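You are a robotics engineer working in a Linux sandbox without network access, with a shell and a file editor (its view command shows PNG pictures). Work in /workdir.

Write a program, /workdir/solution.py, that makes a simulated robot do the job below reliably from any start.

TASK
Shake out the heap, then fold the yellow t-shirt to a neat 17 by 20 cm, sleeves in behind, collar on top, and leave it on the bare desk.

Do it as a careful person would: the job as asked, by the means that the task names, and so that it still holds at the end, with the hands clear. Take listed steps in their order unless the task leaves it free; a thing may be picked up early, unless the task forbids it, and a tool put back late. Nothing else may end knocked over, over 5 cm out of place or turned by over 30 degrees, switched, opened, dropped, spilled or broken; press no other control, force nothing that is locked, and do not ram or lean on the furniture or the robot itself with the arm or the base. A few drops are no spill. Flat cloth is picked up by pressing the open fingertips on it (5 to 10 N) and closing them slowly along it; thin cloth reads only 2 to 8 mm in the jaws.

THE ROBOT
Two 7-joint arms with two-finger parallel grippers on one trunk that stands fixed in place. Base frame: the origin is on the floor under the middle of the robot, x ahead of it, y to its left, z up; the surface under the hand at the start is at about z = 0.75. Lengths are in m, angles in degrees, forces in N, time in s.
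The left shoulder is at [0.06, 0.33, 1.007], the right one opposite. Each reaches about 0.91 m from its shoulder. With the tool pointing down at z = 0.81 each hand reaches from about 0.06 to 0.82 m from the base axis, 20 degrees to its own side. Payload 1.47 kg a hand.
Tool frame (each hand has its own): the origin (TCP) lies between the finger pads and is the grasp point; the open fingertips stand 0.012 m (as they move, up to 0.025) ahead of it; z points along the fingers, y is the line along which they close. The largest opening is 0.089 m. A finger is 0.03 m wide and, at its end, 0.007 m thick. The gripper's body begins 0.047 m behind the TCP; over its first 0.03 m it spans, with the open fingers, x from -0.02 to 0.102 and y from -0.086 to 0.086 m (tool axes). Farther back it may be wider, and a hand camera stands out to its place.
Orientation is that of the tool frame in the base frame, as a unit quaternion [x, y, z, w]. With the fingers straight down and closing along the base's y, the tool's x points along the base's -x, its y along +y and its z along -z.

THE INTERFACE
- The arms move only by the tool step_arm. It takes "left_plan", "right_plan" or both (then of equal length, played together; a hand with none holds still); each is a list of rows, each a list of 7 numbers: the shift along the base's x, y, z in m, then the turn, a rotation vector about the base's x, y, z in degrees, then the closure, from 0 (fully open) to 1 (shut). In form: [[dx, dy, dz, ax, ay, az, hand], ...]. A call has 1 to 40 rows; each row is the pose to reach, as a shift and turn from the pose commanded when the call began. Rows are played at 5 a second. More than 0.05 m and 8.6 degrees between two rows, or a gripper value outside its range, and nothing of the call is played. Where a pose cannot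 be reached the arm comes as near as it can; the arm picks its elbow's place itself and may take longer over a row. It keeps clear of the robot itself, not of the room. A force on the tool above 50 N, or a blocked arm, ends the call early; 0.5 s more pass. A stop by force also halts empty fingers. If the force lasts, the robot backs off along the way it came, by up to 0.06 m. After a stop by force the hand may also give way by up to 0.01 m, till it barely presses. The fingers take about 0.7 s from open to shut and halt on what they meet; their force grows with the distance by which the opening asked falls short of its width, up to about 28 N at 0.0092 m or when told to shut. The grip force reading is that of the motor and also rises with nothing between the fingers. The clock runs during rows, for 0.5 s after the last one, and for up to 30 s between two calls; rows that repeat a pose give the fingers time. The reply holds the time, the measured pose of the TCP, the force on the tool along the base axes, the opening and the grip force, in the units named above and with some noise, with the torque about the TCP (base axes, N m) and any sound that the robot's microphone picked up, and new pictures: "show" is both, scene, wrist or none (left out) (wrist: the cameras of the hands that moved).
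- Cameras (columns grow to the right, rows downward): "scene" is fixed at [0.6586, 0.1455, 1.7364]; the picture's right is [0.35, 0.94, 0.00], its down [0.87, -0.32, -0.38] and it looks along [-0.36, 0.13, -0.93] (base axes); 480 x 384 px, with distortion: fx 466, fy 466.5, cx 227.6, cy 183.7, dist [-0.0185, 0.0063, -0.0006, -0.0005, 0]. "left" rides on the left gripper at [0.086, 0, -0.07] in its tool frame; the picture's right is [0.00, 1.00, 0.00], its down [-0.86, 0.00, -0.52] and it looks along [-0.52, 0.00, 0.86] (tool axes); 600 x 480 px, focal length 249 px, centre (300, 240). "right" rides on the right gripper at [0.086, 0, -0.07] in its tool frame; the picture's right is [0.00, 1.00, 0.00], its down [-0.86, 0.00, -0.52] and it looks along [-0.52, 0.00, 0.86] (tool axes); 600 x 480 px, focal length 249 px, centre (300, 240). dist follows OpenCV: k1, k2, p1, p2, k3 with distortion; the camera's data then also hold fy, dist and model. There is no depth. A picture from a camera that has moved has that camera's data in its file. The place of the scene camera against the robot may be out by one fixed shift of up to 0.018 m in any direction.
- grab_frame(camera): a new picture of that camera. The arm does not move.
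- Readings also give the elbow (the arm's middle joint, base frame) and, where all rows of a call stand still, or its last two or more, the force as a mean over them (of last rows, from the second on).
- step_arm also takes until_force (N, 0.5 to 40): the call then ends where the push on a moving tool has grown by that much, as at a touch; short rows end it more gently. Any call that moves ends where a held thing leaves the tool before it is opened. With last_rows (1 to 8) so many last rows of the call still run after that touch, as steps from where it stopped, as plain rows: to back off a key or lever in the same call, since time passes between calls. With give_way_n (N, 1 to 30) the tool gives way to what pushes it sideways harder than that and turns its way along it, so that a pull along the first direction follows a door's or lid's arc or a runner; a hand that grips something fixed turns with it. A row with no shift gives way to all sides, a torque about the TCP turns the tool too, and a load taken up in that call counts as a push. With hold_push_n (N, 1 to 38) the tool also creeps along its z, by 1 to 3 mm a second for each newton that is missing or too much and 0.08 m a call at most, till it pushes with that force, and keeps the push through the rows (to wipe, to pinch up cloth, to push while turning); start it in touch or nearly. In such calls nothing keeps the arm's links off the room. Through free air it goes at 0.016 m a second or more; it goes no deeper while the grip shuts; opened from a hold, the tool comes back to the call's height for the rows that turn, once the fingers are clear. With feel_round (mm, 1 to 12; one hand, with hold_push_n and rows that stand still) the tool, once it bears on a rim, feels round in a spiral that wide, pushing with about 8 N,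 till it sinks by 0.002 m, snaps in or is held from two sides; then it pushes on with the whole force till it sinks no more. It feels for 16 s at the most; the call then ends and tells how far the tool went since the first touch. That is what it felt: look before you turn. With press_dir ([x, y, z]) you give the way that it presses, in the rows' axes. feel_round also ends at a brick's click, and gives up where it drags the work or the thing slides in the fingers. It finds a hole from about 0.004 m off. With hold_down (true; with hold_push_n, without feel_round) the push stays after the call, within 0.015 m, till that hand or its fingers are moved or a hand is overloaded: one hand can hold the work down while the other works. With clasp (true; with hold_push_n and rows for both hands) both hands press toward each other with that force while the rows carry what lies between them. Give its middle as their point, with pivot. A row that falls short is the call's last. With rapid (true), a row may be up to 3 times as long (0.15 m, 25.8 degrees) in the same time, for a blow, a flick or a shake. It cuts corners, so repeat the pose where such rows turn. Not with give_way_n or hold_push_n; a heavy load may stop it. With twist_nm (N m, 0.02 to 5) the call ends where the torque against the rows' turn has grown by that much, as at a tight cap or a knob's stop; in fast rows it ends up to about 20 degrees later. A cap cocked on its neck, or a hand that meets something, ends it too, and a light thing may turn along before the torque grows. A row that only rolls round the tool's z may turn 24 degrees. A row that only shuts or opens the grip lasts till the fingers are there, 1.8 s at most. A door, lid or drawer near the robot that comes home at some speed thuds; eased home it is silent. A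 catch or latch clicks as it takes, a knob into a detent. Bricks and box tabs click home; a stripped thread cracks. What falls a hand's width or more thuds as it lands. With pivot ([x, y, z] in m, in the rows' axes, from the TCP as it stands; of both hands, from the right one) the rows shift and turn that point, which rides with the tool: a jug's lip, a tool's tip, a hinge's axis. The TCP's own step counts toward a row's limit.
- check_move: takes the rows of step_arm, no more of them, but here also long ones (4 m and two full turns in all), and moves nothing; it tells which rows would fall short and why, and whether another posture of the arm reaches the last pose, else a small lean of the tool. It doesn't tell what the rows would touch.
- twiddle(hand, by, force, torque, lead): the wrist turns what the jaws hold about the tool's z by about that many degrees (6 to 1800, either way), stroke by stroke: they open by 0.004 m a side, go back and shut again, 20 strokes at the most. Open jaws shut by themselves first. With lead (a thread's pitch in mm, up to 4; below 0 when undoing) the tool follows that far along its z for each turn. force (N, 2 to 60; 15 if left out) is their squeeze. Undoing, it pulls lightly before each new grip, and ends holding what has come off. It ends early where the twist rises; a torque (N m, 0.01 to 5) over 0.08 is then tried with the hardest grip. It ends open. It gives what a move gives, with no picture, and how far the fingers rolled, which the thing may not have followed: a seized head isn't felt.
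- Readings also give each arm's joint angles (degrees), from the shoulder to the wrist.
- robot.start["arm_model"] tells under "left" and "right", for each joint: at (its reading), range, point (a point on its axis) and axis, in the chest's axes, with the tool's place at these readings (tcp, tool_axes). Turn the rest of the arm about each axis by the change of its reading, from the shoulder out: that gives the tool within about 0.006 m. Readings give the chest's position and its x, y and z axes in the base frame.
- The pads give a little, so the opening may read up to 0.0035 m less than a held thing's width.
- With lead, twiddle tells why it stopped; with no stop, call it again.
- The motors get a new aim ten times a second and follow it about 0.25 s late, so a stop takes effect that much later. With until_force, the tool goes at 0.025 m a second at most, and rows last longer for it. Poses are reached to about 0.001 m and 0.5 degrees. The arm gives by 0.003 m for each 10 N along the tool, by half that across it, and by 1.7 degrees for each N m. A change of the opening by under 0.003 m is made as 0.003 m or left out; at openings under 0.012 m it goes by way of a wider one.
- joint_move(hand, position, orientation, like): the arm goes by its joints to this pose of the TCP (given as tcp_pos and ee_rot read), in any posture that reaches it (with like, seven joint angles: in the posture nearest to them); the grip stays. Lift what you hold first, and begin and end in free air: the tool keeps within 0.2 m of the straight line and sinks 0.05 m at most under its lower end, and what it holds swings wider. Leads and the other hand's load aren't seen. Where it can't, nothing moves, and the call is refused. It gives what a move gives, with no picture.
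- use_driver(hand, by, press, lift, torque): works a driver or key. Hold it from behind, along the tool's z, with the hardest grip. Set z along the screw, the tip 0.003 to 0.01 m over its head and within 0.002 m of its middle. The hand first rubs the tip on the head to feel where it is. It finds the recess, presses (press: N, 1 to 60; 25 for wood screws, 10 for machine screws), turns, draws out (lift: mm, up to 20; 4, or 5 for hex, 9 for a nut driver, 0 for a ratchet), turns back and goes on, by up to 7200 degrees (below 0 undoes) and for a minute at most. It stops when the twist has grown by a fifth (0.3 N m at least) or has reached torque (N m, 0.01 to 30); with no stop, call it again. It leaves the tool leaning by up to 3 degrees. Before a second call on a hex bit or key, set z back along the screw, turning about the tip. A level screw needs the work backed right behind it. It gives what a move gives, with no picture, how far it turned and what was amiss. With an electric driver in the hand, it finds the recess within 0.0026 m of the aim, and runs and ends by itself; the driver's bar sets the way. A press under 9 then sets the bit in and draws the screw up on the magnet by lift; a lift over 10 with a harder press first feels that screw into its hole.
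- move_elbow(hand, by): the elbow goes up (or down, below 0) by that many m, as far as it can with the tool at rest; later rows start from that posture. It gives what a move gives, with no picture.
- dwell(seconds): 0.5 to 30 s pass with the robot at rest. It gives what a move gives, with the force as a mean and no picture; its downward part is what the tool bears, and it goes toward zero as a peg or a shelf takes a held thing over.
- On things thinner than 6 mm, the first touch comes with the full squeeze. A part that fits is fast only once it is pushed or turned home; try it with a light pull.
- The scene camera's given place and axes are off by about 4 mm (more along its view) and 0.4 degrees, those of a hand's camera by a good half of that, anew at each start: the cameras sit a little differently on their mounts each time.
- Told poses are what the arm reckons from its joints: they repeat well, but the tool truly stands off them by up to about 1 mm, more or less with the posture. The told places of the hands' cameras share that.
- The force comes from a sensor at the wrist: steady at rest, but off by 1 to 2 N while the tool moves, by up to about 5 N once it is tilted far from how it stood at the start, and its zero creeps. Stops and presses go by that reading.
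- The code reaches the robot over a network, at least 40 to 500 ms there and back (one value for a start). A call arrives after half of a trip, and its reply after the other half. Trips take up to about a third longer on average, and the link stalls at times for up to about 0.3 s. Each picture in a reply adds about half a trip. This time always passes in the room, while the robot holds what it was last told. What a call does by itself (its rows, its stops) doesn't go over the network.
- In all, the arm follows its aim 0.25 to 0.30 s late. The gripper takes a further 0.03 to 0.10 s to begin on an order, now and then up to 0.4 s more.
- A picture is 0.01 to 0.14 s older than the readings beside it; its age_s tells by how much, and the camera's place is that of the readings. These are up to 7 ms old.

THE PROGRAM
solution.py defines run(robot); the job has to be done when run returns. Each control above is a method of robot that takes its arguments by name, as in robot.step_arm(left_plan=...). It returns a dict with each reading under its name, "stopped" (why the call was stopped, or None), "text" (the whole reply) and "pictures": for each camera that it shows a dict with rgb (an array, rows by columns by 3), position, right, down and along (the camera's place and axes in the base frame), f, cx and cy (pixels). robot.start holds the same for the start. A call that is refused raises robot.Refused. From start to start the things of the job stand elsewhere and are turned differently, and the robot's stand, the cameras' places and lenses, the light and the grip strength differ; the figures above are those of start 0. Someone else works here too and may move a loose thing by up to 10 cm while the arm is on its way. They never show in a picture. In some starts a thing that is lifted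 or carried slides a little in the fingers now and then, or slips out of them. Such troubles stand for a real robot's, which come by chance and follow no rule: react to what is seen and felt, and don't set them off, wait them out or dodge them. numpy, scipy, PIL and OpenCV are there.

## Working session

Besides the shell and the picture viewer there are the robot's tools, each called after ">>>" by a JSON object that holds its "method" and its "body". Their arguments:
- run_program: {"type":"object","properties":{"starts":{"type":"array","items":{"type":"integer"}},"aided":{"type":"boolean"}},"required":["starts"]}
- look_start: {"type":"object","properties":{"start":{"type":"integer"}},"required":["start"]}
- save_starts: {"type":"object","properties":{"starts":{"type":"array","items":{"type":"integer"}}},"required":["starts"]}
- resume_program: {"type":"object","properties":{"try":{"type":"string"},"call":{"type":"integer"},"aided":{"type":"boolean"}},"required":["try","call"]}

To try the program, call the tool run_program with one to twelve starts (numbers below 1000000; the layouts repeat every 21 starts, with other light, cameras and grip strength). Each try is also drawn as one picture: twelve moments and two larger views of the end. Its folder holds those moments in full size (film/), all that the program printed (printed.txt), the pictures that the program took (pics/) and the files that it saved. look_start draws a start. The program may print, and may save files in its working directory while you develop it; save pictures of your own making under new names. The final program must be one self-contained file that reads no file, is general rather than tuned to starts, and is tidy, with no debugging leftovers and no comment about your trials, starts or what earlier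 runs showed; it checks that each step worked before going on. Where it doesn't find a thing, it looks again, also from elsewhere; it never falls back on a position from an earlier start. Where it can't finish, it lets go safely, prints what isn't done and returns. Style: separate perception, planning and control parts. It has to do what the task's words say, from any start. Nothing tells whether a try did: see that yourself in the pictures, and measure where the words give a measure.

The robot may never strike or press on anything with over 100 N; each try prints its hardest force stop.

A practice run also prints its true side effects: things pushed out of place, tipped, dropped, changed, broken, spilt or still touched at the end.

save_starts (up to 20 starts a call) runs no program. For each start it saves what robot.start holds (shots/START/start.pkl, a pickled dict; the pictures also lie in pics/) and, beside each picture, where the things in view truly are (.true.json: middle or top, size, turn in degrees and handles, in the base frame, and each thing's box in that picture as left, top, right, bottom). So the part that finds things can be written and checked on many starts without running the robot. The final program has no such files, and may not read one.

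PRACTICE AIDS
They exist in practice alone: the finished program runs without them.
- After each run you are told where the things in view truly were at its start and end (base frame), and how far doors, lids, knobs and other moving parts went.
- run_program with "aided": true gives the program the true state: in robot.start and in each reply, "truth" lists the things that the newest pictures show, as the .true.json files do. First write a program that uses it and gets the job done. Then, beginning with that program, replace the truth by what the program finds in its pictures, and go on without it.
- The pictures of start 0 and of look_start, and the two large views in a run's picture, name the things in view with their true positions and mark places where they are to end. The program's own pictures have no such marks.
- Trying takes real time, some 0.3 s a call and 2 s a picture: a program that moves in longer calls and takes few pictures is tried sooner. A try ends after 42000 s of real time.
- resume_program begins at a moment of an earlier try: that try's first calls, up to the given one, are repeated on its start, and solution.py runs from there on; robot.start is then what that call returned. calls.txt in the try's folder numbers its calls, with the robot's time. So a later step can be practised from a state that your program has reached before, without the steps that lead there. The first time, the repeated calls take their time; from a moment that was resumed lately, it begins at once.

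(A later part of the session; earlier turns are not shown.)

```bash
cd /workdir; ls; ls src dev runs; wc -l src/* dev/exp10.py
```

```text
dev
pics
runs
shots
solution.py
src
start0
dev:
__pycache__
build.sh
c1.py
c2.py
devhook.py
exp10.py
exp9.py
fake.py
kin.py
lib0.py
looks.py
m1.png
m2.png
mont.py
seg.py
sum8.py
t_fake.py
t_fit.py
t_s.py
t_see.py
t_seg.py
tm.py
tr.py
vis0.py

runs:
003_start1
004_start1
004_start15
004_start16
004_start18
005_start106
005_start127
005_start22
005_start43
005_start64
005_start85
006_start22
007_start22
008_start211
008_start232
008_start253
008_start274
008_start295
008_start316
008_start337
008_start358
008_start379
008_start400
008_start421
008_start442
009_start0
009_start10
009_start11
009_start13
009_start14
009_start15
009_start17
009_start20
009_start3
009_start5
009_start7
009_start8
010_start253
010_start276
010_start299
010_start323
010_start346
010_start368
010_start393
010_start399
010_start434
010_start448
010_start480
010_start500

src:
a_head.py
b_fit.py
b_see.py
c_plan.py
d_ctl.py
   41 src/a_head.py
  116 src/b_fit.py
  178 src/b_see.py
  162 src/c_plan.py
  121 src/d_ctl.py
  145 dev/exp10.py
  763 total
```

```bash
cd /workdir; cat src/a_head.py src/b_see.py
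```

```text
"""Shake out a heaped t-shirt and fold it on the desk, sleeves behind, collar on top."""
from collections import namedtuple

import cv2
import numpy as np
from scipy import ndimage, optimize
from scipy.spatial.transform import Rotation

HANDS = ('left', 'right')
SIDE = {'left': 1, 'right': -1}
DESK_Z = 0.75
UP = np.array([0.0, 0.0, 1.0])


class Setback(Exception):
    """A step did not work; the job goes on from a new look at the desk."""


def unit(v):
    v = np.asarray(v, float)
    return v / (np.linalg.norm(v) + 1e-12)


def heading(v):
    return float(np.degrees(np.arctan2(v[1], v[0])))


def direction(degrees):
    return np.array([np.cos(np.radians(degrees)), np.sin(np.radians(degrees))])


def left_of(v):
    return np.array([-v[1], v[0]])


def above(xy, height):
    return np.array([xy[0], xy[1], DESK_Z + height])


def other(hand):
    return 'right' if hand == 'left' else 'left'


# ---------------------------------------------------------------- perception

CELL = 0.002                    # the top view's grid: rows run along x, columns along y
GRID_CORNER = np.array([0.1, -0.6])
GRID_SHAPE = (500, 850)
OWN_GRIPPER = np.array([(0, 330), (110, 330), (165, 262), (215, 262), (215, 395), (385, 395), (385, 262),
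                        (435, 262), (490, 330), (600, 330), (600, 480), (0, 480)])


def to_cell(xy):
    return (np.asarray(xy)[..., :2] - GRID_CORNER) / CELL


def to_desk(cell):
    return np.asarray(cell) * CELL + GRID_CORNER


def disc(radius):
    size = 2 * int(round(radius / CELL)) + 1
    return cv2.getStructuringElement(cv2.MORPH_ELLIPSE, (size, size))


def morph(mask, operation, radius):
    return cv2.morphologyEx(mask.astype(np.uint8), operation, disc(radius)) > 0


def largest(mask):
    labels, count = ndimage.label(mask)
    return labels == 1 + np.argmax(np.bincount(labels.ravel())[1:]) if count else mask


def local_mean(values, where, radius, default):
    def blur(image):
        small = cv2.resize(image.astype(np.float32), None, fx=0.2, fy=0.2, interpolation=cv2.INTER_AREA)
        return cv2.resize(cv2.GaussianBlur(small, (0, 0), 0.2 * radius / CELL), GRID_SHAPE[::-1])
    return (blur(values * where) + 0.01 * default) / (blur(where) + 0.01)


def pixel_of(picture, points):
    rays = points - picture['position']
    depth = np.maximum(rays @ picture['along'], 1e-3)
    return (picture['cx'] + picture['f'] * (rays @ picture['right']) / depth,
            picture['cy'] + picture['f'] * (rays @ picture['down']) / depth)


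class TopView:
    """A hand camera's picture laid onto the plane of the desk, as colour ratios that shade barely changes."""

    def __init__(self, picture, height=0.003):
        cells = to_desk(np.moveaxis(np.indices(GRID_SHAPE), 0, -1))
        points = np.dstack([cells, np.full(GRID_SHAPE, DESK_Z + height)])
        columns, rows = (c.astype(np.float32) for c in pixel_of(picture, points))
        clear = np.ones(picture['rgb'].shape[:2], np.uint8)
        cv2.fillPoly(clear, [OWN_GRIPPER], 0)
        self.seen = morph(cv2.remap(clear, columns, rows, cv2.INTER_NEAREST), cv2.MORPH_ERODE, 0.006)
        self.rgb = cv2.remap(np.ascontiguousarray(picture['rgb']), columns, rows, cv2.INTER_LINEAR)
        red, green, blue = np.log(cv2.GaussianBlur(self.rgb.astype(np.float32), (0, 0), 1.0) + 3).transpose(2, 0, 1)
        self.yellow = (red + green) / 2 - blue
        self.redness = red - green
        self.light = green
        self.camera = np.array(picture['position'])


class Cloth:
    """The shirt's outline and print in one top view."""

    def __init__(self, mask, printed):
        self.mask = mask
        self.area = mask.sum() * CELL ** 2
        self.points = to_desk(np.argwhere(mask))
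        self.centre = self.points.mean(0)
        self.print_area = printed.sum() * CELL ** 2
        self.printed = printed
        contour = max(cv2.findContours(mask.astype(np.uint8), cv2.RETR_EXTERNAL, cv2.CHAIN_APPROX_NONE)[0], key=len)
        self.outline = to_desk(contour[:, 0, ::-1])

    def covers(self, xy):
        cell = np.clip(np.round(to_cell(xy)).astype(int), 0, np.array(GRID_SHAPE) - 1)
        return self.mask[cell[..., 0], cell[..., 1]]


def find_cloth(view, region=None):
    """The shirt is the large patch that is a good deal yellower than the wood round it."""
    region = view.seen if region is None else view.seen & region
    if not region.any():
        return None
    region = region & (view.light > np.percentile(view.light[region], 75) - 1.4)
    yellow = np.where(region, view.yellow, -1).astype(np.float32)
    solid = cv2.erode(cv2.GaussianBlur(yellow, (0, 0), 1.5), disc(0.012))
    peak = np.sort(solid, axis=None)[-int(0.0015 / CELL ** 2)]
    core = largest(morph(yellow > peak - 0.12, cv2.MORPH_OPEN, 0.004))
    if not core.any():
        return None
    level = np.median(yellow[core])
    distance = ndimage.distance_transform_edt(~core) * CELL
    around = yellow[region & (distance > 0.02) & (distance < 0.15) & (yellow < level - 0.15)]
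    if around.size < 500:
        return None
    wood = np.percentile(around, 75)
    if level - wood < 0.2:
        return None
    threshold = wood + 0.5 * (level - wood)
    for _ in range(4):
        plain = morph(yellow > threshold, cv2.MORPH_OPEN, 0.004)
        labels, _ = ndimage.label(morph(plain, cv2.MORPH_DILATE, 0.004))
        plain &= labels == np.bincount(labels[core]).argmax()
        if not plain.any():
            return None
        bare = region & (yellow < threshold) & ~ndimage.binary_fill_holes(morph(plain, cv2.MORPH_DILATE, 0.006))
        local_wood = local_mean(np.maximum(yellow, wood - 0.15), bare, 0.025, wood)
        threshold = local_wood + max(0.13, 0.42 * np.median((yellow - local_wood)[plain]))
    redness = np.median(view.redness[plain])
    coloured = (view.yellow < wood - 0.3) | (view.redness > redness + 0.25)
    hull = ndimage.binary_fill_holes(morph(plain, cv2.MORPH_CLOSE, 0.02))
    inked = coloured & hull & ~plain
    mask = ndimage.binary_fill_holes(morph(plain | (morph(inked, cv2.MORPH_DILATE, 0.006) & hull),
                                           cv2.MORPH_CLOSE, 0.003))
    printed = mask & ((view.redness < redness - 0.3) | (view.redness > redness + 0.25))
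    return Cloth(largest(mask), morph(printed, cv2.MORPH_OPEN, 0.002)) if plain.sum() * CELL ** 2 > 0.006 else None


def first_edge(views, cloth, axis, sign, band):
    """Goes from the shirt along x (axis 0) or y (axis 1) to the first straight edge that runs through a band."""
    low, high = np.clip(np.round((np.array(band) - GRID_CORNER[1 - axis]) / CELL).astype(int), 0, None)
    strength = np.zeros(GRID_SHAPE[axis])
    hidden = np.moveaxis(morph(cloth.mask, cv2.MORPH_DILATE, 0.03), axis, 0)[:, low:high]
    for view in views:
        seen = np.moveaxis(morph(view.seen, cv2.MORPH_ERODE, 0.008), axis, 0)[:, low:high] & ~hidden
        change = sum(weight * np.abs(ndimage.gaussian_filter(channel, 1.5, order=(1 - axis, axis)))
                     for weight, channel in ((1, view.yellow), (1, view.redness), (0.5, view.light)))
        change = np.moveaxis(change, axis, 0)[:, low:high]
        rows = np.flatnonzero(seen.sum(1) * CELL > 0.08)
        median = np.ma.median(np.ma.array(change[rows], mask=~seen[rows]), axis=1)
        strength[rows] = np.maximum(strength[rows], median)
    ahead = np.arange(int(to_cell(cloth.centre)[axis]), GRID_SHAPE[axis] if sign > 0 else -1, sign)
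    strong = np.flatnonzero(strength[ahead] > 0.045)
    if not strong.size:
        return None
    near = ahead[strong[0]:strong[0] + 6]
    return float(GRID_CORNER[axis] + CELL * near[np.argmax(strength[near])])


class Desk:
    """The desk's edges, and how far each place is from the things that stand on it or from the wall at its end."""

    def __init__(self, views, near, far, left):
        self.near, self.far, self.left = near, far, left
        x, y = np.moveaxis(to_desk(np.moveaxis(np.indices(GRID_SHAPE), 0, -1)), -1, 0)
        self.top = (x > near + 0.004) & (x < far - 0.004) & (y < left - 0.004)
        self.surround = (x > near - 0.03) & (x < far + 0.02) & (y < left)
        bare = np.zeros(GRID_SHAPE, bool)
        for view in views:
            top = self.top & view.seen
            wood = top & (view.yellow > np.percentile(view.yellow[top], 60) - 0.12)
            even = top & (ndimage.gaussian_gradient_magnitude(view.yellow, 2) < 0.014)
            labels, count = ndimage.label(morph(even, cv2.MORPH_OPEN, 0.006))
            share = ndimage.mean(wood, labels, np.arange(count + 1))
            bare |= wood | ((share > 0.3)[labels] & (labels > 0))
        strip = (x > near + 0.004) & (x < far - 0.004)
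        self.things = morph(strip & ~bare, cv2.MORPH_OPEN, 0.03)
        self.things |= self.things[int(to_cell((far - 0.03, 0))[0])] & (x >= far - 0.03)
        self.things |= y > left
        self._clearance = ndimage.distance_transform_edt(~self.things) * CELL

    def clearance(self, xy):
        cell = np.clip(np.round(to_cell(xy)).astype(int), 0, np.array(GRID_SHAPE) - 1)
        return self._clearance[cell[..., 0], cell[..., 1]]


def find_edges(views, cloth):
    """The desk's near, far and left edge round the shirt; None for one that is not in view."""
    x, y = cloth.centre
    near = first_edge(views, cloth, 0, -1, (y - 0.3, y + 0.1))
    far = first_edge(views, cloth, 0, 1, (y - 0.2, y + 0.1))
    left = first_edge(views, cloth, 1, 1, (near or x - 0.1, far or x + 0.25))
    return near, far, left
```

```bash
cd /workdir; cat src/b_fit.py src/c_plan.py
```

```text
# The flat shirt in its own axes: along it from the hem toward the collar, then across it.
HALF_OUTLINE = np.array([(0, 0.13), (0.195, 0.13), (0.19, 0.17), (0.265, 0.215), (0.325, 0.11),
                         (0.355, 0.052), (0.375, 0.045)])
OUTLINE = np.vstack([HALF_OUTLINE, HALF_OUTLINE[::-1] * (1, -1)])
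SHIRT_MIDDLE = np.array([0.19, 0.0])


class DistanceField:
    """Signed distance to the edge of a mask, below zero inside it."""

    def __init__(self, mask, corner):
        self.corner = np.asarray(corner)
        outside, inside = ndimage.distance_transform_edt(~mask), ndimage.distance_transform_edt(mask)
        self.field = CELL * np.where(mask, 0.5 - inside, outside - 0.5)

    @classmethod
    def of_polygon(cls, polygon, margin=0.4):
        corner = polygon.min(0) - margin
        mask = np.zeros(((polygon.max(0) + margin - corner) / CELL).astype(int), np.uint8)
        cv2.fillPoly(mask, [np.round((polygon - corner)[:, ::-1] / CELL).astype(np.int32)], 1)
        return cls(mask > 0, corner)

    def __call__(self, points, order=1):
        cells = np.moveaxis((points - self.corner) / CELL, -1, 0)
        return ndimage.map_coordinates(self.field, cells, order=order, mode='nearest')


def resample(polygon, count):
    closed = np.vstack([polygon, polygon[:1]])
    along = np.r_[0, np.cumsum(np.linalg.norm(np.diff(closed, axis=0), axis=1))]
    stations = np.linspace(0, along[-1], count, endpoint=False)
    return np.column_stack([np.interp(stations, along, closed[:, i]) for i in (0, 1)])


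SHIRT_FIELD = DistanceField.of_polygon(OUTLINE)
SHIRT_RIM = resample(OUTLINE, 90)


class Lie:
    """How the shirt lies: place and heading of its main part, and at most one crease over which the rest is turned."""

    def __init__(self, numbers):
        self.numbers = np.asarray(numbers, float)
        self.middle = self.numbers[:2]
        self.along = direction(np.degrees(self.numbers[2]))
        self.across = left_of(self.along)
        self.creased = len(numbers) > 3
        if self.creased:
            self.normal, self.offset = direction(np.degrees(self.numbers[3])), self.numbers[4]
        self.error = self.worst = np.inf

    def beyond(self, xy):
        """How far a place on the desk lies past the crease."""
        return xy @ self.normal - self.offset if self.creased else np.full(np.shape(xy)[:-1], -np.inf)

    def mirrored(self, xy):
        return xy - 2 * self.beyond(xy)[..., None] * self.normal

    def spread(self, own):
        """Where a point of the shirt would lie with the crease opened."""
        return self.middle + (np.asarray(own) - SHIRT_MIDDLE) @ np.array([self.along, self.across])

    def place(self, own):
        xy = self.spread(own)
        return np.where(self.beyond(xy)[..., None] > 0, self.mirrored(xy), xy) if self.creased else xy

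    def own(self, xy):
        return (xy - self.middle) @ np.array([self.along, self.across]).T + SHIRT_MIDDLE

    def layers(self, xy):
        """Signed distances from a place on the desk to the main part and to the turned part."""
        main = SHIRT_FIELD(self.own(xy))
        return main, SHIRT_FIELD(self.own(self.mirrored(xy))) if self.creased else np.full(main.shape, np.inf)

    def misfit(self, rim, field):
        return np.r_[np.maximum(self.beyond(rim), np.minimum(*self.layers(rim))),
                     np.maximum(0, field(self.place(SHIRT_RIM)))]


def first_guesses(cloth, rim, crease, count):
    """The best few places and headings of the shirt on a coarse grid, for one crease or none."""
    steps = np.arange(-0.16, 0.161, 0.02)
    middles = cloth.centre + np.stack(np.meshgrid(steps, steps), -1).reshape(-1, 2)
    sides = [rim[::2]]
    if crease:
        turned = Lie([0, 0, 0, *crease])
        middles = middles[turned.beyond(middles) < 0.01]
        sides = [rim[turned.beyond(rim) < -0.015][::2]]
        sides.append(turned.mirrored(sides[0]))
    guesses = []
    for angle in np.radians(np.arange(0, 360, 10)):
        lie = Lie([0, 0, angle])
        gaps = np.min([SHIRT_FIELD(lie.own(side - middles[:, None]), order=0) for side in sides], axis=0)
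        costs = np.minimum(np.abs(gaps), 0.04).mean(1)
        guesses.append((costs.min(), [*middles[costs.argmin()], angle, *crease]))
    return [numbers for _, numbers in sorted(guesses)[:count]]


def fit_lie(cloth, creased):
    """The lie of a flat or of a once creased shirt whose outline is nearest to the one seen."""
    rim, field = resample(cloth.outline, 110), DistanceField(cloth.mask, GRID_CORNER)
    creases = [()]
    if creased:
        hull = cv2.approxPolyDP(cv2.convexHull(rim.astype(np.float32)), 0.012, True)[:, 0].astype(float)
        sides = sorted(zip(hull, np.roll(hull, -1, 0)), key=lambda side: -np.linalg.norm(side[1] - side[0]))[:4]
        normals = [left_of(unit(b - a)) * np.sign(left_of(b - a) @ (a - cloth.centre)) for a, b in sides]
        creases = [(np.radians(heading(n)), (rim @ n).max() - 0.004) for n in normals]
    fits = [optimize.least_squares(lambda numbers: Lie(numbers).misfit(rim, field), guess, loss='cauchy',
                                   f_scale=0.01, x_scale=[1, 1, 5, 5, 1][:len(guess)], max_nfev=25)
            for crease in creases for guess in first_guesses(cloth, rim, crease, 6)]
    best = min(fits, key=lambda fit: fit.cost)
    lie = Lie(best.x)
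    lie.error, lie.worst = float(np.sqrt(np.mean(best.fun ** 2))), float(np.abs(best.fun).max())
    return lie


# ---------------------------------------------------------------- planning

FINGER = 0.024          # fingertips ahead of the TCP while the jaws are half shut
SHOULDER = {hand: np.array([0.06, 0.33 * SIDE[hand], 1.007]) for hand in HANDS}
ARM_LENGTH, WRIST_OFFSET, TOOL_LENGTH = 0.649, 0.076, 0.247


class Pose(namedtuple('Pose', 'tip yaw tilt')):
    """Fingertip place; the hand's camera faces yaw and its fingers lean that way by tilt."""

    @property
    def rotation(self):
        return Rotation.from_euler('xyz', [180, -self.tilt, self.yaw], degrees=True)

    @property
    def tcp(self):
        return self.tip - self.rotation.apply([0, 0, FINGER])

    def shifted(self, by):
        return self._replace(tip=self.tip + by)

    def toward(self, goal, share):
        return Pose(*(a + (b - a) * share for a, b in zip(self, goal)))


def extension(hand, tip, yaw, tilts):
    """How far the arm is stretched at a fingertip place, for each of several tilts."""
    lean = np.radians(tilts)[:, None]
    fingers = np.sin(lean) * np.r_[direction(yaw), 0] - np.cos(lean) * UP
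    wrist = tip - (FINGER + TOOL_LENGTH) * fingers - SHOULDER[hand]
    axial = (wrist * fingers).sum(1)
    return np.hypot(axial, np.sqrt(np.maximum((wrist ** 2).sum(1) - axial ** 2, 0)) - WRIST_OFFSET)


def outward(hand, tip):
    return heading(tip[:2] - SHOULDER[hand][:2])


def tilts_at(tip):
    return np.arange(-25, min(85, 50 + 150 * (tip[2] - DESK_Z)) + 1, 2.5)


def reaching(hand, tip, yaw=None, tilt=0):
    """The pose at a fingertip place whose lean is nearest to tilt, with the arm neither stretched nor cramped."""
    yaw = outward(hand, tip) if yaw is None else yaw
    tilts = tilts_at(tip)
    stretch = extension(hand, tip, yaw, tilts)
    strain = np.maximum(0, np.maximum(stretch - (ARM_LENGTH - 0.035), 0.25 - stretch))
    return Pose(np.asarray(tip, float), yaw, tilts[np.argmin(strain + 2e-4 * np.abs(tilts - tilt))])


def reach_margin(hand, tip):
    return ARM_LENGTH - extension(hand, tip, outward(hand, tip), tilts_at(tip)).min()


def reaching_both(tips):
    """Poses for two hands side by side, turned so little toward each other that their cameras stay apart."""
    yaws = {hand: outward(hand, tip) for hand, tip in tips.items()}
    room = 30 + 500 * max(0, np.linalg.norm(tips['left'] - tips['right']) - 0.22)
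    excess = max(0, yaws['right'] - yaws['left'] - room)
    ease = {hand: np.clip(reach_margin(hand, tip), 0.01, 0.3) ** 2 for hand, tip in tips.items()}
    return {hand: reaching(hand, tip, yaws[hand] + SIDE[hand] * excess * ease[hand] / sum(ease.values()))
            for hand, tip in tips.items()}


def park_pose(desk, hand):
    y = min(0.6, desk.left - 0.19) if hand == 'left' else -0.36
    return Pose(np.array([0.33, y, DESK_Z + 0.37]), 0, 10)


def look_pose(desk, hand, xy, height=0.42):
    """Puts the hand's camera over a place, with the fingers outside the picture of it."""
    yaw = 0 if hand == 'left' else outward(hand, xy)
    x, y = xy - 0.3 * height * direction(yaw)
    return reaching(hand, above((max(0.24, x), min(y, desk.left - 0.16)), height), yaw, 20)


def jutting_corners(cloth):
    """Pinch places just inside the corners that jut out of the cloth, with the share of cloth round each."""
    kernel = disc(0.045).astype(np.float32)
    share = cv2.filter2D(cloth.mask.astype(np.float32), -1, kernel / kernel.sum())
    shares = share[tuple(np.round(to_cell(cloth.outline)).astype(int).T)]
    corners = []
    for i in np.argsort(shares):
        if all(np.linalg.norm(cloth.outline[i] - tip) > 0.05 for tip, _ in corners) and len(corners) < 8:
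            corners.append((cloth.outline[i], shares[i]))
    return [(inside_of(cloth, tip), share) for tip, share in corners]


def inside_of(cloth, tip, depth=0.02):
    near = cloth.points[np.linalg.norm(cloth.points - tip, axis=1) < 0.04]
    return tip + depth * unit(near.mean(0) - tip)


def choose_corner(desk, cloth, tried):
    """The hand and the place for a first hold on a crumpled shirt."""
    def cost(choice):
        hand, (xy, share) = choice
        return (share + 5 * max(0, 0.17 - desk.clearance(xy)) + 10 * max(0, 0.04 - reach_margin(hand, above(xy, 0)))
                + 0.05 * (hand == 'right') + 0.2 * sum(np.linalg.norm(xy - t) < 0.03 for t in tried))
    hand, (xy, _) = min(((hand, corner) for hand in HANDS for corner in jutting_corners(cloth)), key=cost)
    return hand, xy


def best_place(desk, xs, need):
    """The (x, y) for which need(x, y) -> (fingertip places by hand, cloth places) leaves most reach and room."""
    def score(place):
        tips, cloth = need(*place)
        reach = min(reach_margin(hand, tip) for hand, tip in tips)
        room = min(min(desk.clearance(tip) - 0.11 for _, tip in tips if tip[2] < DESK_Z + 0.18),
                   min(desk.left - 0.13 - tip[1] for _, tip in tips), desk.clearance(np.array(cloth)).min() - 0.02)
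        return min(reach, room, 0.04) + 0.1 * (min(reach, 0.2) + min(room, 0.08))
    return np.array(max(((x, y) for x in xs for y in np.arange(desk.left - 0.85, desk.left - 0.2, 0.015)), key=score))


def trail_track(hand, middle):
    """Fingertip places that lower the hanging shirt along the desk, its free end toward the other hand."""
    return [above(middle + (0, SIDE[hand] * aside), height)
            for aside, height in ((-0.17, 0.50), (-0.13, 0.42), (0.17, 0.12), (0.25, 0.06))]


def trail_place(desk, hand):
    def need(x, y):
        tips = [(hand, tip) for tip in trail_track(hand, np.array([x, y]))]
        tips += [(other(hand), above((x + dx, y - 0.13 * SIDE[hand]), 0)) for dx in (-0.06, 0.06)]
        return tips, [(x + dx, y + dy) for dx in (-0.1, 0.1) for dy in (-0.22, 0, 0.22)]
    return best_place(desk, desk.near + np.array([0.15, 0.18, 0.21]), need)


def pair_tips(middle, height, span):
    return {hand: above(middle + (0, SIDE[hand] * span / 2), height) for hand in HANDS}


def pair_poses(middle, height, span):
    return reaching_both(pair_tips(middle, height, span))


def laying_track(end, way, length):
    """(middle, height) of two hands that lay a hanging sheet down moving along x, way being +1 or -1."""
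    return [(end - (way * back, 0), height) for back, height in
            ((length + 0.03, length + 0.04), (length - 0.02, length - 0.05), (0.06, 0.04), (0, 0.012))]


def laying_place(desk, x, way, length, span, half_width):
    def need(x, y):
        tips = [item for middle, height in laying_track(np.array([x, y]), way, length)
                for item in pair_tips(middle, height, span).items()]
        return tips, [(x - way * back, y + side * aside) for side in (-1, 1)
                      for back, aside in ((0, half_width), (0.1, half_width), (length, 0.13))]
    return best_place(desk, [x], need)


def sheet_place(desk):
    """Where the hands end that lay down the shirt held by two far corners, so that both reach it afterwards."""
    def need(x, y):
        tips = [item for middle, height in laying_track(np.array([x, y]), -1, 0.26)
                for item in pair_tips(middle, height, 0.4).items()]
        tips += [(hand, above((x + 0.23, y - 0.02 * SIDE[hand]), 0)) for hand in HANDS]
        return tips, [(x + ahead, y + side * aside) for side in (-1, 1) for ahead, aside in ((0.1, 0.2), (0.25, 0.12))]
    return best_place(desk, desk.near + np.array([0.01, 0.03]), need)
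```

```bash
cd /workdir; cat src/d_ctl.py dev/exp10.py dev/devhook.py dev/build.sh
```

```text
# ---------------------------------------------------------------- control

FULL_OPENING = 0.089
OPEN, SHUT = 0.0, 1.0


class ArmModel:
    """Finds the joint angles that reach a pose with the elbow up."""

    ELBOW_UP = np.radians([0, 0, 0, 100, 0, 80, 0])

    def __init__(self, start, hand):
        model, chest = start['arm_model'][hand], np.array(start['chest position'])
        self.at = np.radians(model['at'])
        self.limits = np.radians(model['range'])
        self.points = np.array(model['point']) + chest
        self.axes = np.array([unit(axis) for axis in model['axis']])
        self.tcp = np.array(model['tcp']) + chest
        self.tool = Rotation.from_matrix(np.array(model['tool_axes']).T).as_matrix()

    def forward(self, angles):
        turns = Rotation.from_rotvec(self.axes * (angles - self.at)[:, None]).as_matrix()
        turn, shift, points, axes = np.eye(3), np.zeros(3), [], []
        for point, axis, step in zip(self.points, self.axes, turns):
            points.append(turn @ point + shift)
            axes.append(turn @ axis)
            shift = turn @ (point - step @ point) + shift
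            turn = turn @ step
        return turn @ self.tcp + shift, turn @ self.tool, np.array(points), np.array(axes)

    def posture(self, pose):
        angles, goal, goal_turn = self.ELBOW_UP.copy(), pose.tcp, pose.rotation.as_matrix()
        for _ in range(40):
            tcp, turn, points, axes = self.forward(angles)
            error = np.r_[goal - tcp, 0.3 * Rotation.from_matrix(goal_turn @ turn.T).as_rotvec()]
            jacobian = np.vstack([np.cross(axes, tcp - points).T, 0.3 * axes.T])
            inverse = jacobian.T @ np.linalg.inv(jacobian @ jacobian.T + 1e-4 * np.eye(6))
            upright = -0.3 * angles[2] * np.eye(7)[2]
            step = inverse @ error + (np.eye(7) - inverse @ jacobian) @ upright
            angles = np.clip(angles + step * min(1, 0.4 / (np.abs(step).max() + 1e-9)), *self.limits.T)
        return np.degrees(angles)


class Hands:
    """Both arms: smooth moves between poses, pinching, letting go."""

    def __init__(self, robot):
        self.robot = robot
        self.reading = robot.start
        self.models = {h: ArmModel(robot.start, h) for h in HANDS}
        self.grip = {h: SHUT if self.width(h) < 0.015 else OPEN for h in HANDS}

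    def width(self, hand):
        return self.reading[hand + '_gripper_width']

    def force(self, hand):
        return np.array(self.reading[hand + '_wrist_force'])

    def pose(self, hand):
        turn = Rotation.from_quat(self.reading[hand + '_ee_rot'])
        closing, fingers = turn.apply([0, 1, 0]), turn.apply([0, 0, 1])
        ahead = unit(left_of(closing))
        tilt = np.degrees(np.arctan2(fingers[:2] @ ahead, -fingers[2]))
        return Pose(self.reading[hand + '_tcp_pos'] + FINGER * fingers, heading(ahead), tilt)

    def holds(self, hand):
        return self.grip[hand] == SHUT and self.width(hand) > 0.0005

    def picture(self, hand):
        return self.robot.grab_frame(camera=hand)['pictures'][hand]

    def _row(self, hand, pose, grip):
        shift = pose.tcp - self.reading[hand + '_tcp_pos']
        turn = pose.rotation * Rotation.from_quat(self.reading[hand + '_ee_rot']).inv()
        return [float(v) for v in (*shift, *turn.as_rotvec(degrees=True), grip)]

    def step(self, plans, **options):
        self.reading = self.robot.step_arm(**{h + '_plan': rows for h, rows in plans.items()}, **options)
        for hand, rows in plans.items():
            self.grip[hand] = rows[-1][6]
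        return self.reading['stopped']

    def move(self, *waypoints, grip=None, stride=0.04, rapid=False, **options):
        """Goes through waypoints ({hand: Pose}); raises Setback if it is stopped or falls short."""
        here = {h: self.pose(h) for h in HANDS if any(h in w for w in waypoints)}
        grips = {h: self.grip[h] if grip is None else grip for h in here}
        turn_stride, track = (22 if rapid else 7.5), []
        for waypoint in waypoints:
            there = {**here, **waypoint}
            rows = max(max(np.linalg.norm(there[h].tcp - here[h].tcp) / stride,
                           np.hypot(there[h].yaw - here[h].yaw, there[h].tilt - here[h].tilt) / turn_stride)
                       for h in here)
            rows = max(1, int(np.ceil(rows)))
            track += [{h: here[h].toward(there[h], i / rows) for h in here} for i in range(1, rows + 1)]
            here = there
        for first in range(0, len(track), 40):
            part = track[first:first + 40]
            stopped = self.step({h: [self._row(h, row[h], grips[h]) for row in part] for h in here},
                                rapid=rapid, **options)
            if 'until_force' in options:
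                return stopped
            missed = max(np.linalg.norm(self.pose(h).tip - part[-1][h].tip) for h in here)
            if stopped or missed > 0.02:
                raise Setback(stopped or 'a pose was out of reach')
        return None

    def straighten(self, hand, pose):
        """Takes the arm by its joints to the elbow-up posture at a pose in free air."""
        self.reading = self.robot.joint_move(
            hand=hand, position=pose.tcp.tolist(), orientation=pose.rotation.as_quat().tolist(),
            like=self.models[hand].posture(pose).tolist())

    def raise_straight(self, height):
        """Takes both hands straight up to a height over the desk, whichever way they are turned."""
        rise = {h: max(0.0, DESK_Z + height - self.pose(h).tip[2]) for h in HANDS}
        rows = int(np.ceil(max(rise.values()) / 0.04))
        if rows:
            self.step({h: [[0, 0, rise[h] * i / rows, 0, 0, 0, self.grip[h]] for i in range(1, rows + 1)]
                       for h in HANDS})


import sys; sys.path.insert(0,'/workdir/dev')
from devhook import *
class Job:
    def __init__(self, robot):
        self.robot=robot; self.hands=Hands(robot); self.desk=None; self.var=dict(opening=0.035,close='a'); self.k=0
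    def survey(self):
        H=self.hands
        H.raise_straight(0.36)
        y=min(H.pose('left').tip[1],0.4)-0.04
        H.straighten('right',Pose(np.array([0.33,-0.36,1.12]),0,10))
        H.straighten('left',Pose(np.array([0.42,y,1.2]),0,20))
        views=[TopView(H.picture('left'))]
        cloth=find_cloth(views[0]); x,y=cloth.centre
        for dy in (-0.5,-0.2):
            H.move({'left':reaching('left',above((max(0.24,x-0.07),y+dy),0.45),0,20)},stride=0.048)
            views.append(TopView(H.picture('left')))
        cloth=find_cloth(views[-1]); e=find_edges(views,cloth); log('EDGES',e)
        self.desk=Desk(views,*e)
    def travel(self,goals,grip=None):
        H=self.hands; ways=[]
        here={h:H.pose(h) for h in goals}
        far=max(np.linalg.norm((here[h].tip-goals[h].tip)[:2]) for h in goals)
        if far>0.03:
            for P in (here,goals):
                w={h:reaching(h,above(p.tip,0.18),p.yaw,p.tilt) for h,p in P.items() if p.tip[2]<DESK_Z+0.17}
                if w: ways.append(w if P is here else {**goals,**w})
        H.move(*ways,goals,grip=grip,stride=0.048)
    def look(self,xy,hand='left',park=True,height=0.42,tag=''):
        H=self.hands; goals={hand:look_pose(self.desk,hand,xy,height)}
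        if park: goals[other(hand)]=park_pose(self.desk,other(hand))
        self.travel(goals)
        H.move({hand:goals[hand]},grip=OPEN) if H.grip[hand]!=OPEN else None
        for h in goals:
            off=np.abs(H.models[h].posture(goals[h])-H.reading[h+'_joint angles'])
            if off.max()>45: log('POSTURE',h,off.round()); H.straighten(h,goals[h])
        pic=H.picture(hand); view=TopView(pic); self.k+=1
        pickle.dump((pic,self.robot.shirt,self.robot.n),open(f'look{self.k:02d}_{tag}.pkl','wb'))
        cloth=find_cloth(view,self.desk.surround)
        if cloth is None: raise Setback('no shirt')
        return cloth
    def pinch(self,poses):
        H=self.hands; g=1-self.var['opening']/FULL_OPENING
        self.travel({h:p.shifted(0.02*UP) for h,p in poses.items()},grip=g)
        for h,p in poses.items():
            if not H.move({h:p.shifted(-0.008*UP)},until_force=3,stride=0.014): log('NOTOUCH')
        v=self.var['close']; nar=1-0.013/FULL_OPENING
        if v=='a': H.step({h:[[0]*6+[x] for x in (g+(nar-g)/3,g+(nar-g)*2/3,nar,1.0)] for h in poses},hold_push_n=7)
        elif v=='b':
            H.step({h:[[0]*6+[x] for x in ((g+nar)/2,nar)] for h in poses},hold_push_n=7)
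            H.step({h:[[0,0,0.004,0,0,0,1.0]]+[[0,0,0.005,0,0,0,1.0]] for h in poses})
        elif v=='c': H.step({h:[[0]*6+[1.0]] for h in poses},hold_push_n=6)
        H.move({h:reaching(h,above(p.tip,0.06),p.yaw,p.tilt) for h,p in poses.items()},stride=0.02)
        if not all(H.holds(h) for h in poses): raise Setback('missed')
    def let_go(self,hands):
        H=self.hands; g=0.55
        H.move({h:H.pose(h) for h in hands},grip=g)
        H.move({h:reaching(h,H.pose(h).tip+0.07*UP,H.pose(h).yaw,H.pose(h).tilt) for h in hands})
    def shake(self,hands,way=0):
        H=self.hands
        H.step({h:[[x*way,0,z,0,0,0,1.0] for x,z in ((0.04,-0.10),(0,0),(0.04,-0.10),(0,0),(0,0),(0,0),(0,0))] for h in hands},rapid=True)
        if not all(H.holds(h) for h in hands): raise Setback('lost in shake')
    def stretch(self,middle,height,span,limit):
        H=self.hands
        P=pair_poses(middle,height,span+0.04)
        at=lambda s:{h:P[h]._replace(tip=t) for h,t in pair_tips(middle,height,s).items()}
        H.move(at(span),at(span),at(span))
        pull=lambda:(H.force('right')-H.force('left'))[1]/2
        zero=pull(); T=[]
        while span<limit:
            span+=0.012; H.move(at(span),at(span)); T.append(round(pull()-zero,2))
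            if pull()-zero>0.9: break
        log('STRETCH',round(span,3),T)
        if not all(H.holds(h) for h in HANDS): raise Setback('lost in stretch')
        return span
    def lay(self,end,way,length,span):
        tr=[pair_poses(m,h,span) for m,h in laying_track(end,way,length)]
        self.hands.move(tr[0],tr[0],tr[0]); self.hands.move(*tr[1:],stride=self.var.get('stride',0.045))
        self.let_go(HANDS)
    def open_out(self,cloth):
        H=self.hands; D=self.desk
        hand,xy=choose_corner(D,cloth,self.tried); self.tried.append(xy); log('CORNER',hand,xy)
        if hand=='right': self.travel({'left':park_pose(D,'left')})
        self.pinch({hand:reaching(hand,above(xy,0.002))})
        for turn in range(4):
            mid=trail_place(D,hand); track=[reaching(hand,t) for t in trail_track(hand,mid)]; log('TRAIL',hand,mid)
            p=H.pose(hand)
            if turn==0: H.move({hand:reaching(hand,above(p.tip[:2]+(0,-0.04*SIDE[hand]),0.3))},{hand:reaching(hand,above(mid+(0,0.05*SIDE[hand]),0.56),tilt=20)})
            else: H.move({hand:reaching(hand,above(mid+(0,0.05*SIDE[hand]),0.56),tilt=20),other(hand):park_pose(D,other(hand))})
            self.shake([hand])
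            H.move(*[{hand:t} for t in track],stride=0.045)
            free=other(hand)
            cloth=self.look(mid-(0,0.13*SIDE[hand]),free,park=False,height=0.33,tag='rope')
            held=H.pose(hand).tip[:2]
            tip=cloth.outline[np.argmax(np.linalg.norm(cloth.outline-held,axis=1))]; xy=inside_of(cloth,tip)
            span=np.linalg.norm(xy-held); log('FAR',xy,span)
            self.pinch({free:reaching(free,above(xy,0.002))})
            end=sheet_place(D); log('END',end)
            hang=end+(0.14,0)
            H.move(pair_poses(hang,0.2,span-0.04))
            span=self.stretch(hang,0.42,span-0.04,0.46)
            if span>=self.var.get('minspan',0.38) and turn>=self.var.get('minturn',0) or turn==3: break
            H.move({hand:H.pose(hand)},grip=OPEN); hand=free
        self.shake(HANDS,1)
        self.lay(end,-1,0.26,span)
        return end+(0.13,0)
    def by_shoulders(self,lie,cloth,half,way):
        H=self.hands; D=self.desk
        a=np.interp(half,HALF_OUTLINE[:2:-1,1],HALF_OUTLINE[:2:-1,0])-0.02
        pts=sorted([lie.place((a,s*half)) for s in (1,-1)],key=lambda p:-p[1])
        for i,p in enumerate(pts):
            f=DistanceField(cloth.mask,GRID_CORNER); d=f(cloth.points); ok=cloth.points[(d<-0.013)&(d>-0.022)]
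            pts[i]=ok[np.argmin(np.linalg.norm(ok-p,axis=1))]
        span=np.linalg.norm(pts[0]-pts[1]); log('SHOULDERS',pts,span,[reach_margin(h,above(p,0)) for h,p in zip(HANDS,pts)])
        self.pinch(reaching_both({h:above(p,0.002) for h,p in zip(HANDS,pts)}))
        L=a
        end=laying_place(D,D.near+(0.025+L if way>0 else D.far-D.near-0.04-L),way,L,2*half-0.02,0.215); log('END',end)
        hang=np.array([max(0.36,D.near+0.15),end[1]])
        H.move(reaching_both({h:above(p,0.2) for h,p in zip(HANDS,pts)}))
        span=self.stretch(hang,0.48,span-0.05,2*half+0.04)
        self.shake(HANDS,1)
        self.lay(end,way,L,span)
        return np.array([(D.near+D.far)/2,end[1]])
def job(robot):
    J=Job(robot); n=startno()//21; J.tried=[]
    J.var.update(opening=(0.035,0.027)[n%2],close='abc'[n%3],minturn=(n//2)%2); log('VAR',J.var)
    J.survey(); D=J.desk
    xy=np.array([(D.near+D.far)/2,D.left-0.3]); lays=0; halves=[0.085,0.115,0.15,0.18]
    for it in range(9):
        try:
            cloth=J.look(xy,tag='state'); xy=cloth.centre
            if cloth.area<0.035: lie=None
            else:
                lie=min((fit_lie(cloth,c) for c in (False,True)),key=lambda l:l.error+0.002*l.creased); log('LIE',lie.numbers.round(3),round(lie.error,4),round(lie.worst,3),'area',round(cloth.area,4),'print',cloth.print_area)
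            if lays>=3 or robot._r and J.hands.reading['time_s']>260: break
            T=robot.shirt; N,C,Dd=np.array(T['neck'][:2]),*np.array(T['own_corners'])[2:,:2]
            if lie is not None and lie.error<0.014 and np.linalg.norm(lie.place((0.365,0))-N)<0.05:
                way=(1,-1)[(n//4+lays)%2]; half=halves[(n+lays)%4]; log('LAY',way,half)
                xy=J.by_shoulders(lie,cloth,half,way); lays+=1
            else: xy=J.open_out(cloth)
        except Setback as e:
            log('SETBACK',e); J.let_go(HANDS)
    print('lays',lays)
def run(robot): guard(job,robot)
import time,os,pickle,traceback,builtins,numpy as np
T0=time.time()
def log(*a):
    with open('log.txt','a') as f: builtins.print(*a,file=f)
def startno(): return int(os.getcwd().split('start')[-1].split('_')[0])
def runno(): return int(os.path.basename(os.getcwd()).split('_')[0])
class Spy:
    """wraps robot, logs every call"""
    def __init__(s,r): s._r=r; s.start=r.start; s.Refused=r.Refused; s.truth={}; s.n=0; s._see(r.start)
    def _see(s,r):
        for t in r.get('truth') or []: s.truth[t['name']]=t
    @property
    def shirt(s): return s.truth.get('yellow t-shirt')
    def __getattr__(s,k):
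        f=getattr(s._r,k)
        def g(**kw):
            r=f(**kw); s.n+=1; s._see(r)
            who=[x.name for x in traceback.extract_stack()[:-1] if x.filename.endswith('solution.py') or 'exp' in x.filename]
            if 'left_tcp_pos' in r and k!='grab_frame':
                log(f"#{s.n} [{time.time()-T0:.0f}] t={r['time_s']} {'/'.join(who[-4:-1])}",*[f"{h[0]}:{r[h+'_tcp_pos']} F{r[h+'_wrist_force']} w{r[h+'_gripper_width']} g{r[h+'_grip_force']} q{[round(x) for x in r[h+'_joint angles']]}" for h in ('left','right') if h+'_plan' in kw or kw.get('hand')==h])
                ex=[l for l in r['text'].split('\n') if l.strip() and not l.startswith(('left_','right_','chest','time_s','left joints','right joints'))]
                if ex: log('   TEXT',[e[:300] for e in ex])
            else:
                log(f"#{s.n} {k} {kw.get('camera')}",{k:v for k,v in (s.shirt or {}).items() if k in('own_corners','neck','lies_open','top_z')} if r.get('truth') else '')
            return r
        return g
def guard(f,robot):
    try: f(Spy(robot))
    except Exception: log(traceback.format_exc()); builtins.print('EXC',traceback.format_exc().strip().split('\n')[-1][:150])
cd /workdir; cat src/a_head.py src/b_see.py src/b_fit.py src/c_plan.py src/d_ctl.py "$@" > solution.py
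```

```bash
cd /workdir; cat dev/looks.py dev/t_fit.py dev/tm.py; ls runs/010_start276; ls shots | head -30; ls shots/0
```

```text
import sys,glob,pickle; sys.path.insert(0,'dev')
from t_fit import *
def tile(f,fit=True):
    pic,T,n=pickle.load(open(f,'rb'))[:3]; V=TopView(pic); c=find_cloth(V); lie=None
    if c is None: return np.zeros((540,600,3),np.uint8),'none'
    if fit and 'rope' not in f and c.area>0.035: lie=min((fit_lie(c,k) for k in (False,True)),key=lambda l:l.error+0.002*l.creased)
    return draw(V,c,lie,T),f"{f.split('start')[1].split('/')[0]} #{n} "+(f'{lie.error*1000:.0f}/{lie.worst*1000:.0f}' if lie else '')
if __name__=='__main__':
    run,cols,w=sys.argv[1],int(sys.argv[2]),int(sys.argv[3]); ims=[];L=[]
    for s in sys.argv[4:]:
        fs=sorted(glob.glob(f'runs/{run}_start{s}/look*.pkl'))[1:cols+1]
        for f in fs: a,b=tile(f); ims.append(a); L.append(b)
        for _ in range(cols-len(fs)): ims.append(np.zeros((540,600,3),np.uint8)); L.append('')
    mont(ims,'dev/m1.png',cols,w,L)
import sys,glob,time; sys.path.insert(0,'dev')
from t_see import *
exec(open('src/b_fit.py').read())
def draw(V,c,lie,truth=None,half=(.27,.3)):
    im=V.rgb[:,:,::-1].astype(np.float32); im=np.clip(im*235/np.percentile(im,99.7),0,255).astype(np.uint8).copy()
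    im=cv2.resize(im,None,fx=2,fy=2,interpolation=cv2.INTER_CUBIC)
    px=lambda p: np.round(to_cell(p)[...,::-1]*2+.5).astype(np.int32)
    cv2.polylines(im,[px(c.outline)],True,(255,0,255),1)
    if lie is not None:
        R=resample(OUTLINE,400)
        for p,b in zip(px(lie.place(R)),lie.beyond(lie.spread(R))>0): cv2.circle(im,tuple(p),1,(255,255,0) if b else (0,255,0),-1)
    if truth:
        for p,k in zip(truth['own_corners']+[truth['neck']],'ABCDN'):
            cv2.circle(im,tuple(px(np.array(p))),4,(0,0,255) if k in 'AB' else (255,0,0) if k in 'CD' else (255,255,255),-1)
    a,b=(2*to_cell(c.centre-half)).astype(int),(2*to_cell(c.centre+half)).astype(int)
    im=cv2.copyMakeBorder(im,300,300,300,300,cv2.BORDER_CONSTANT)[a[0]+300:b[0]+300,a[1]+300:b[1]+300]
    return im[::-1,::-1].copy()
if __name__=='__main__':
    ims=[];L=[]
    for f in ['runs/006_start22/pics/029_left.png','runs/006_start22/pics/029_right.png',sorted(glob.glob('runs/007_start22/pics/*left.png'))[-1]]:
        V=TopView(load(f)); c=find_cloth(V)
        for cr in (False,True):
            t=time.time(); lie=fit_lie(c,cr); ims.append(draw(V,c,lie)); L.append(f'{lie.error:.4f} {lie.worst:.3f} {time.time()-t:.1f}s')
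    mont(ims,'dev/m1.png',3,560,L)
import re,glob,sys,collections,numpy as np
for d in sorted(glob.glob(f'runs/{sys.argv[1]}_*')):
    L=open(d+'/log.txt').read().split('\n'); p=0; T=collections.defaultdict(float); cl=[]
    for l in L:
        m=re.match(r'#(\d+) \[(\d+)\] t=([\d.]+) (\S+)',l)
        if not m: continue
        t=float(m[3]); real=int(m[2]); w=m[4].split('/')
        key=next((k for k in ('pinch','stretch','shake','let_go','look','lay','survey') if k in w),'other'); T[key]+=t-p
        if w[-2:]==['pinch','step']: cl.append(f"{t-p:.1f}:"+','.join(f'{float(a)*1000:.0f}/{float(b):.0f}' for a,b in re.findall(r'w([\d.]+) g([\d.]+)',l)))
        p=t
    print(d[-3:],L[0][5:50] if L[0].startswith('VAR') else '',p,real,' '.join(cl[:10]))
print({k:round(v) for k,v in T.items()})
calls.txt
film.png
log.txt
look01_state.pkl
look02_rope.pkl
look03_state.pkl
look04_rope.pkl
look05_state.pkl
look06_state.pkl
look07_rope.pkl
look08_state.pkl
printed.txt
solution.py
0
1
10
11
12
13
14
15
16
17
18
19
2
3
4
5
6
7
8
9
pics
start.pkl
```

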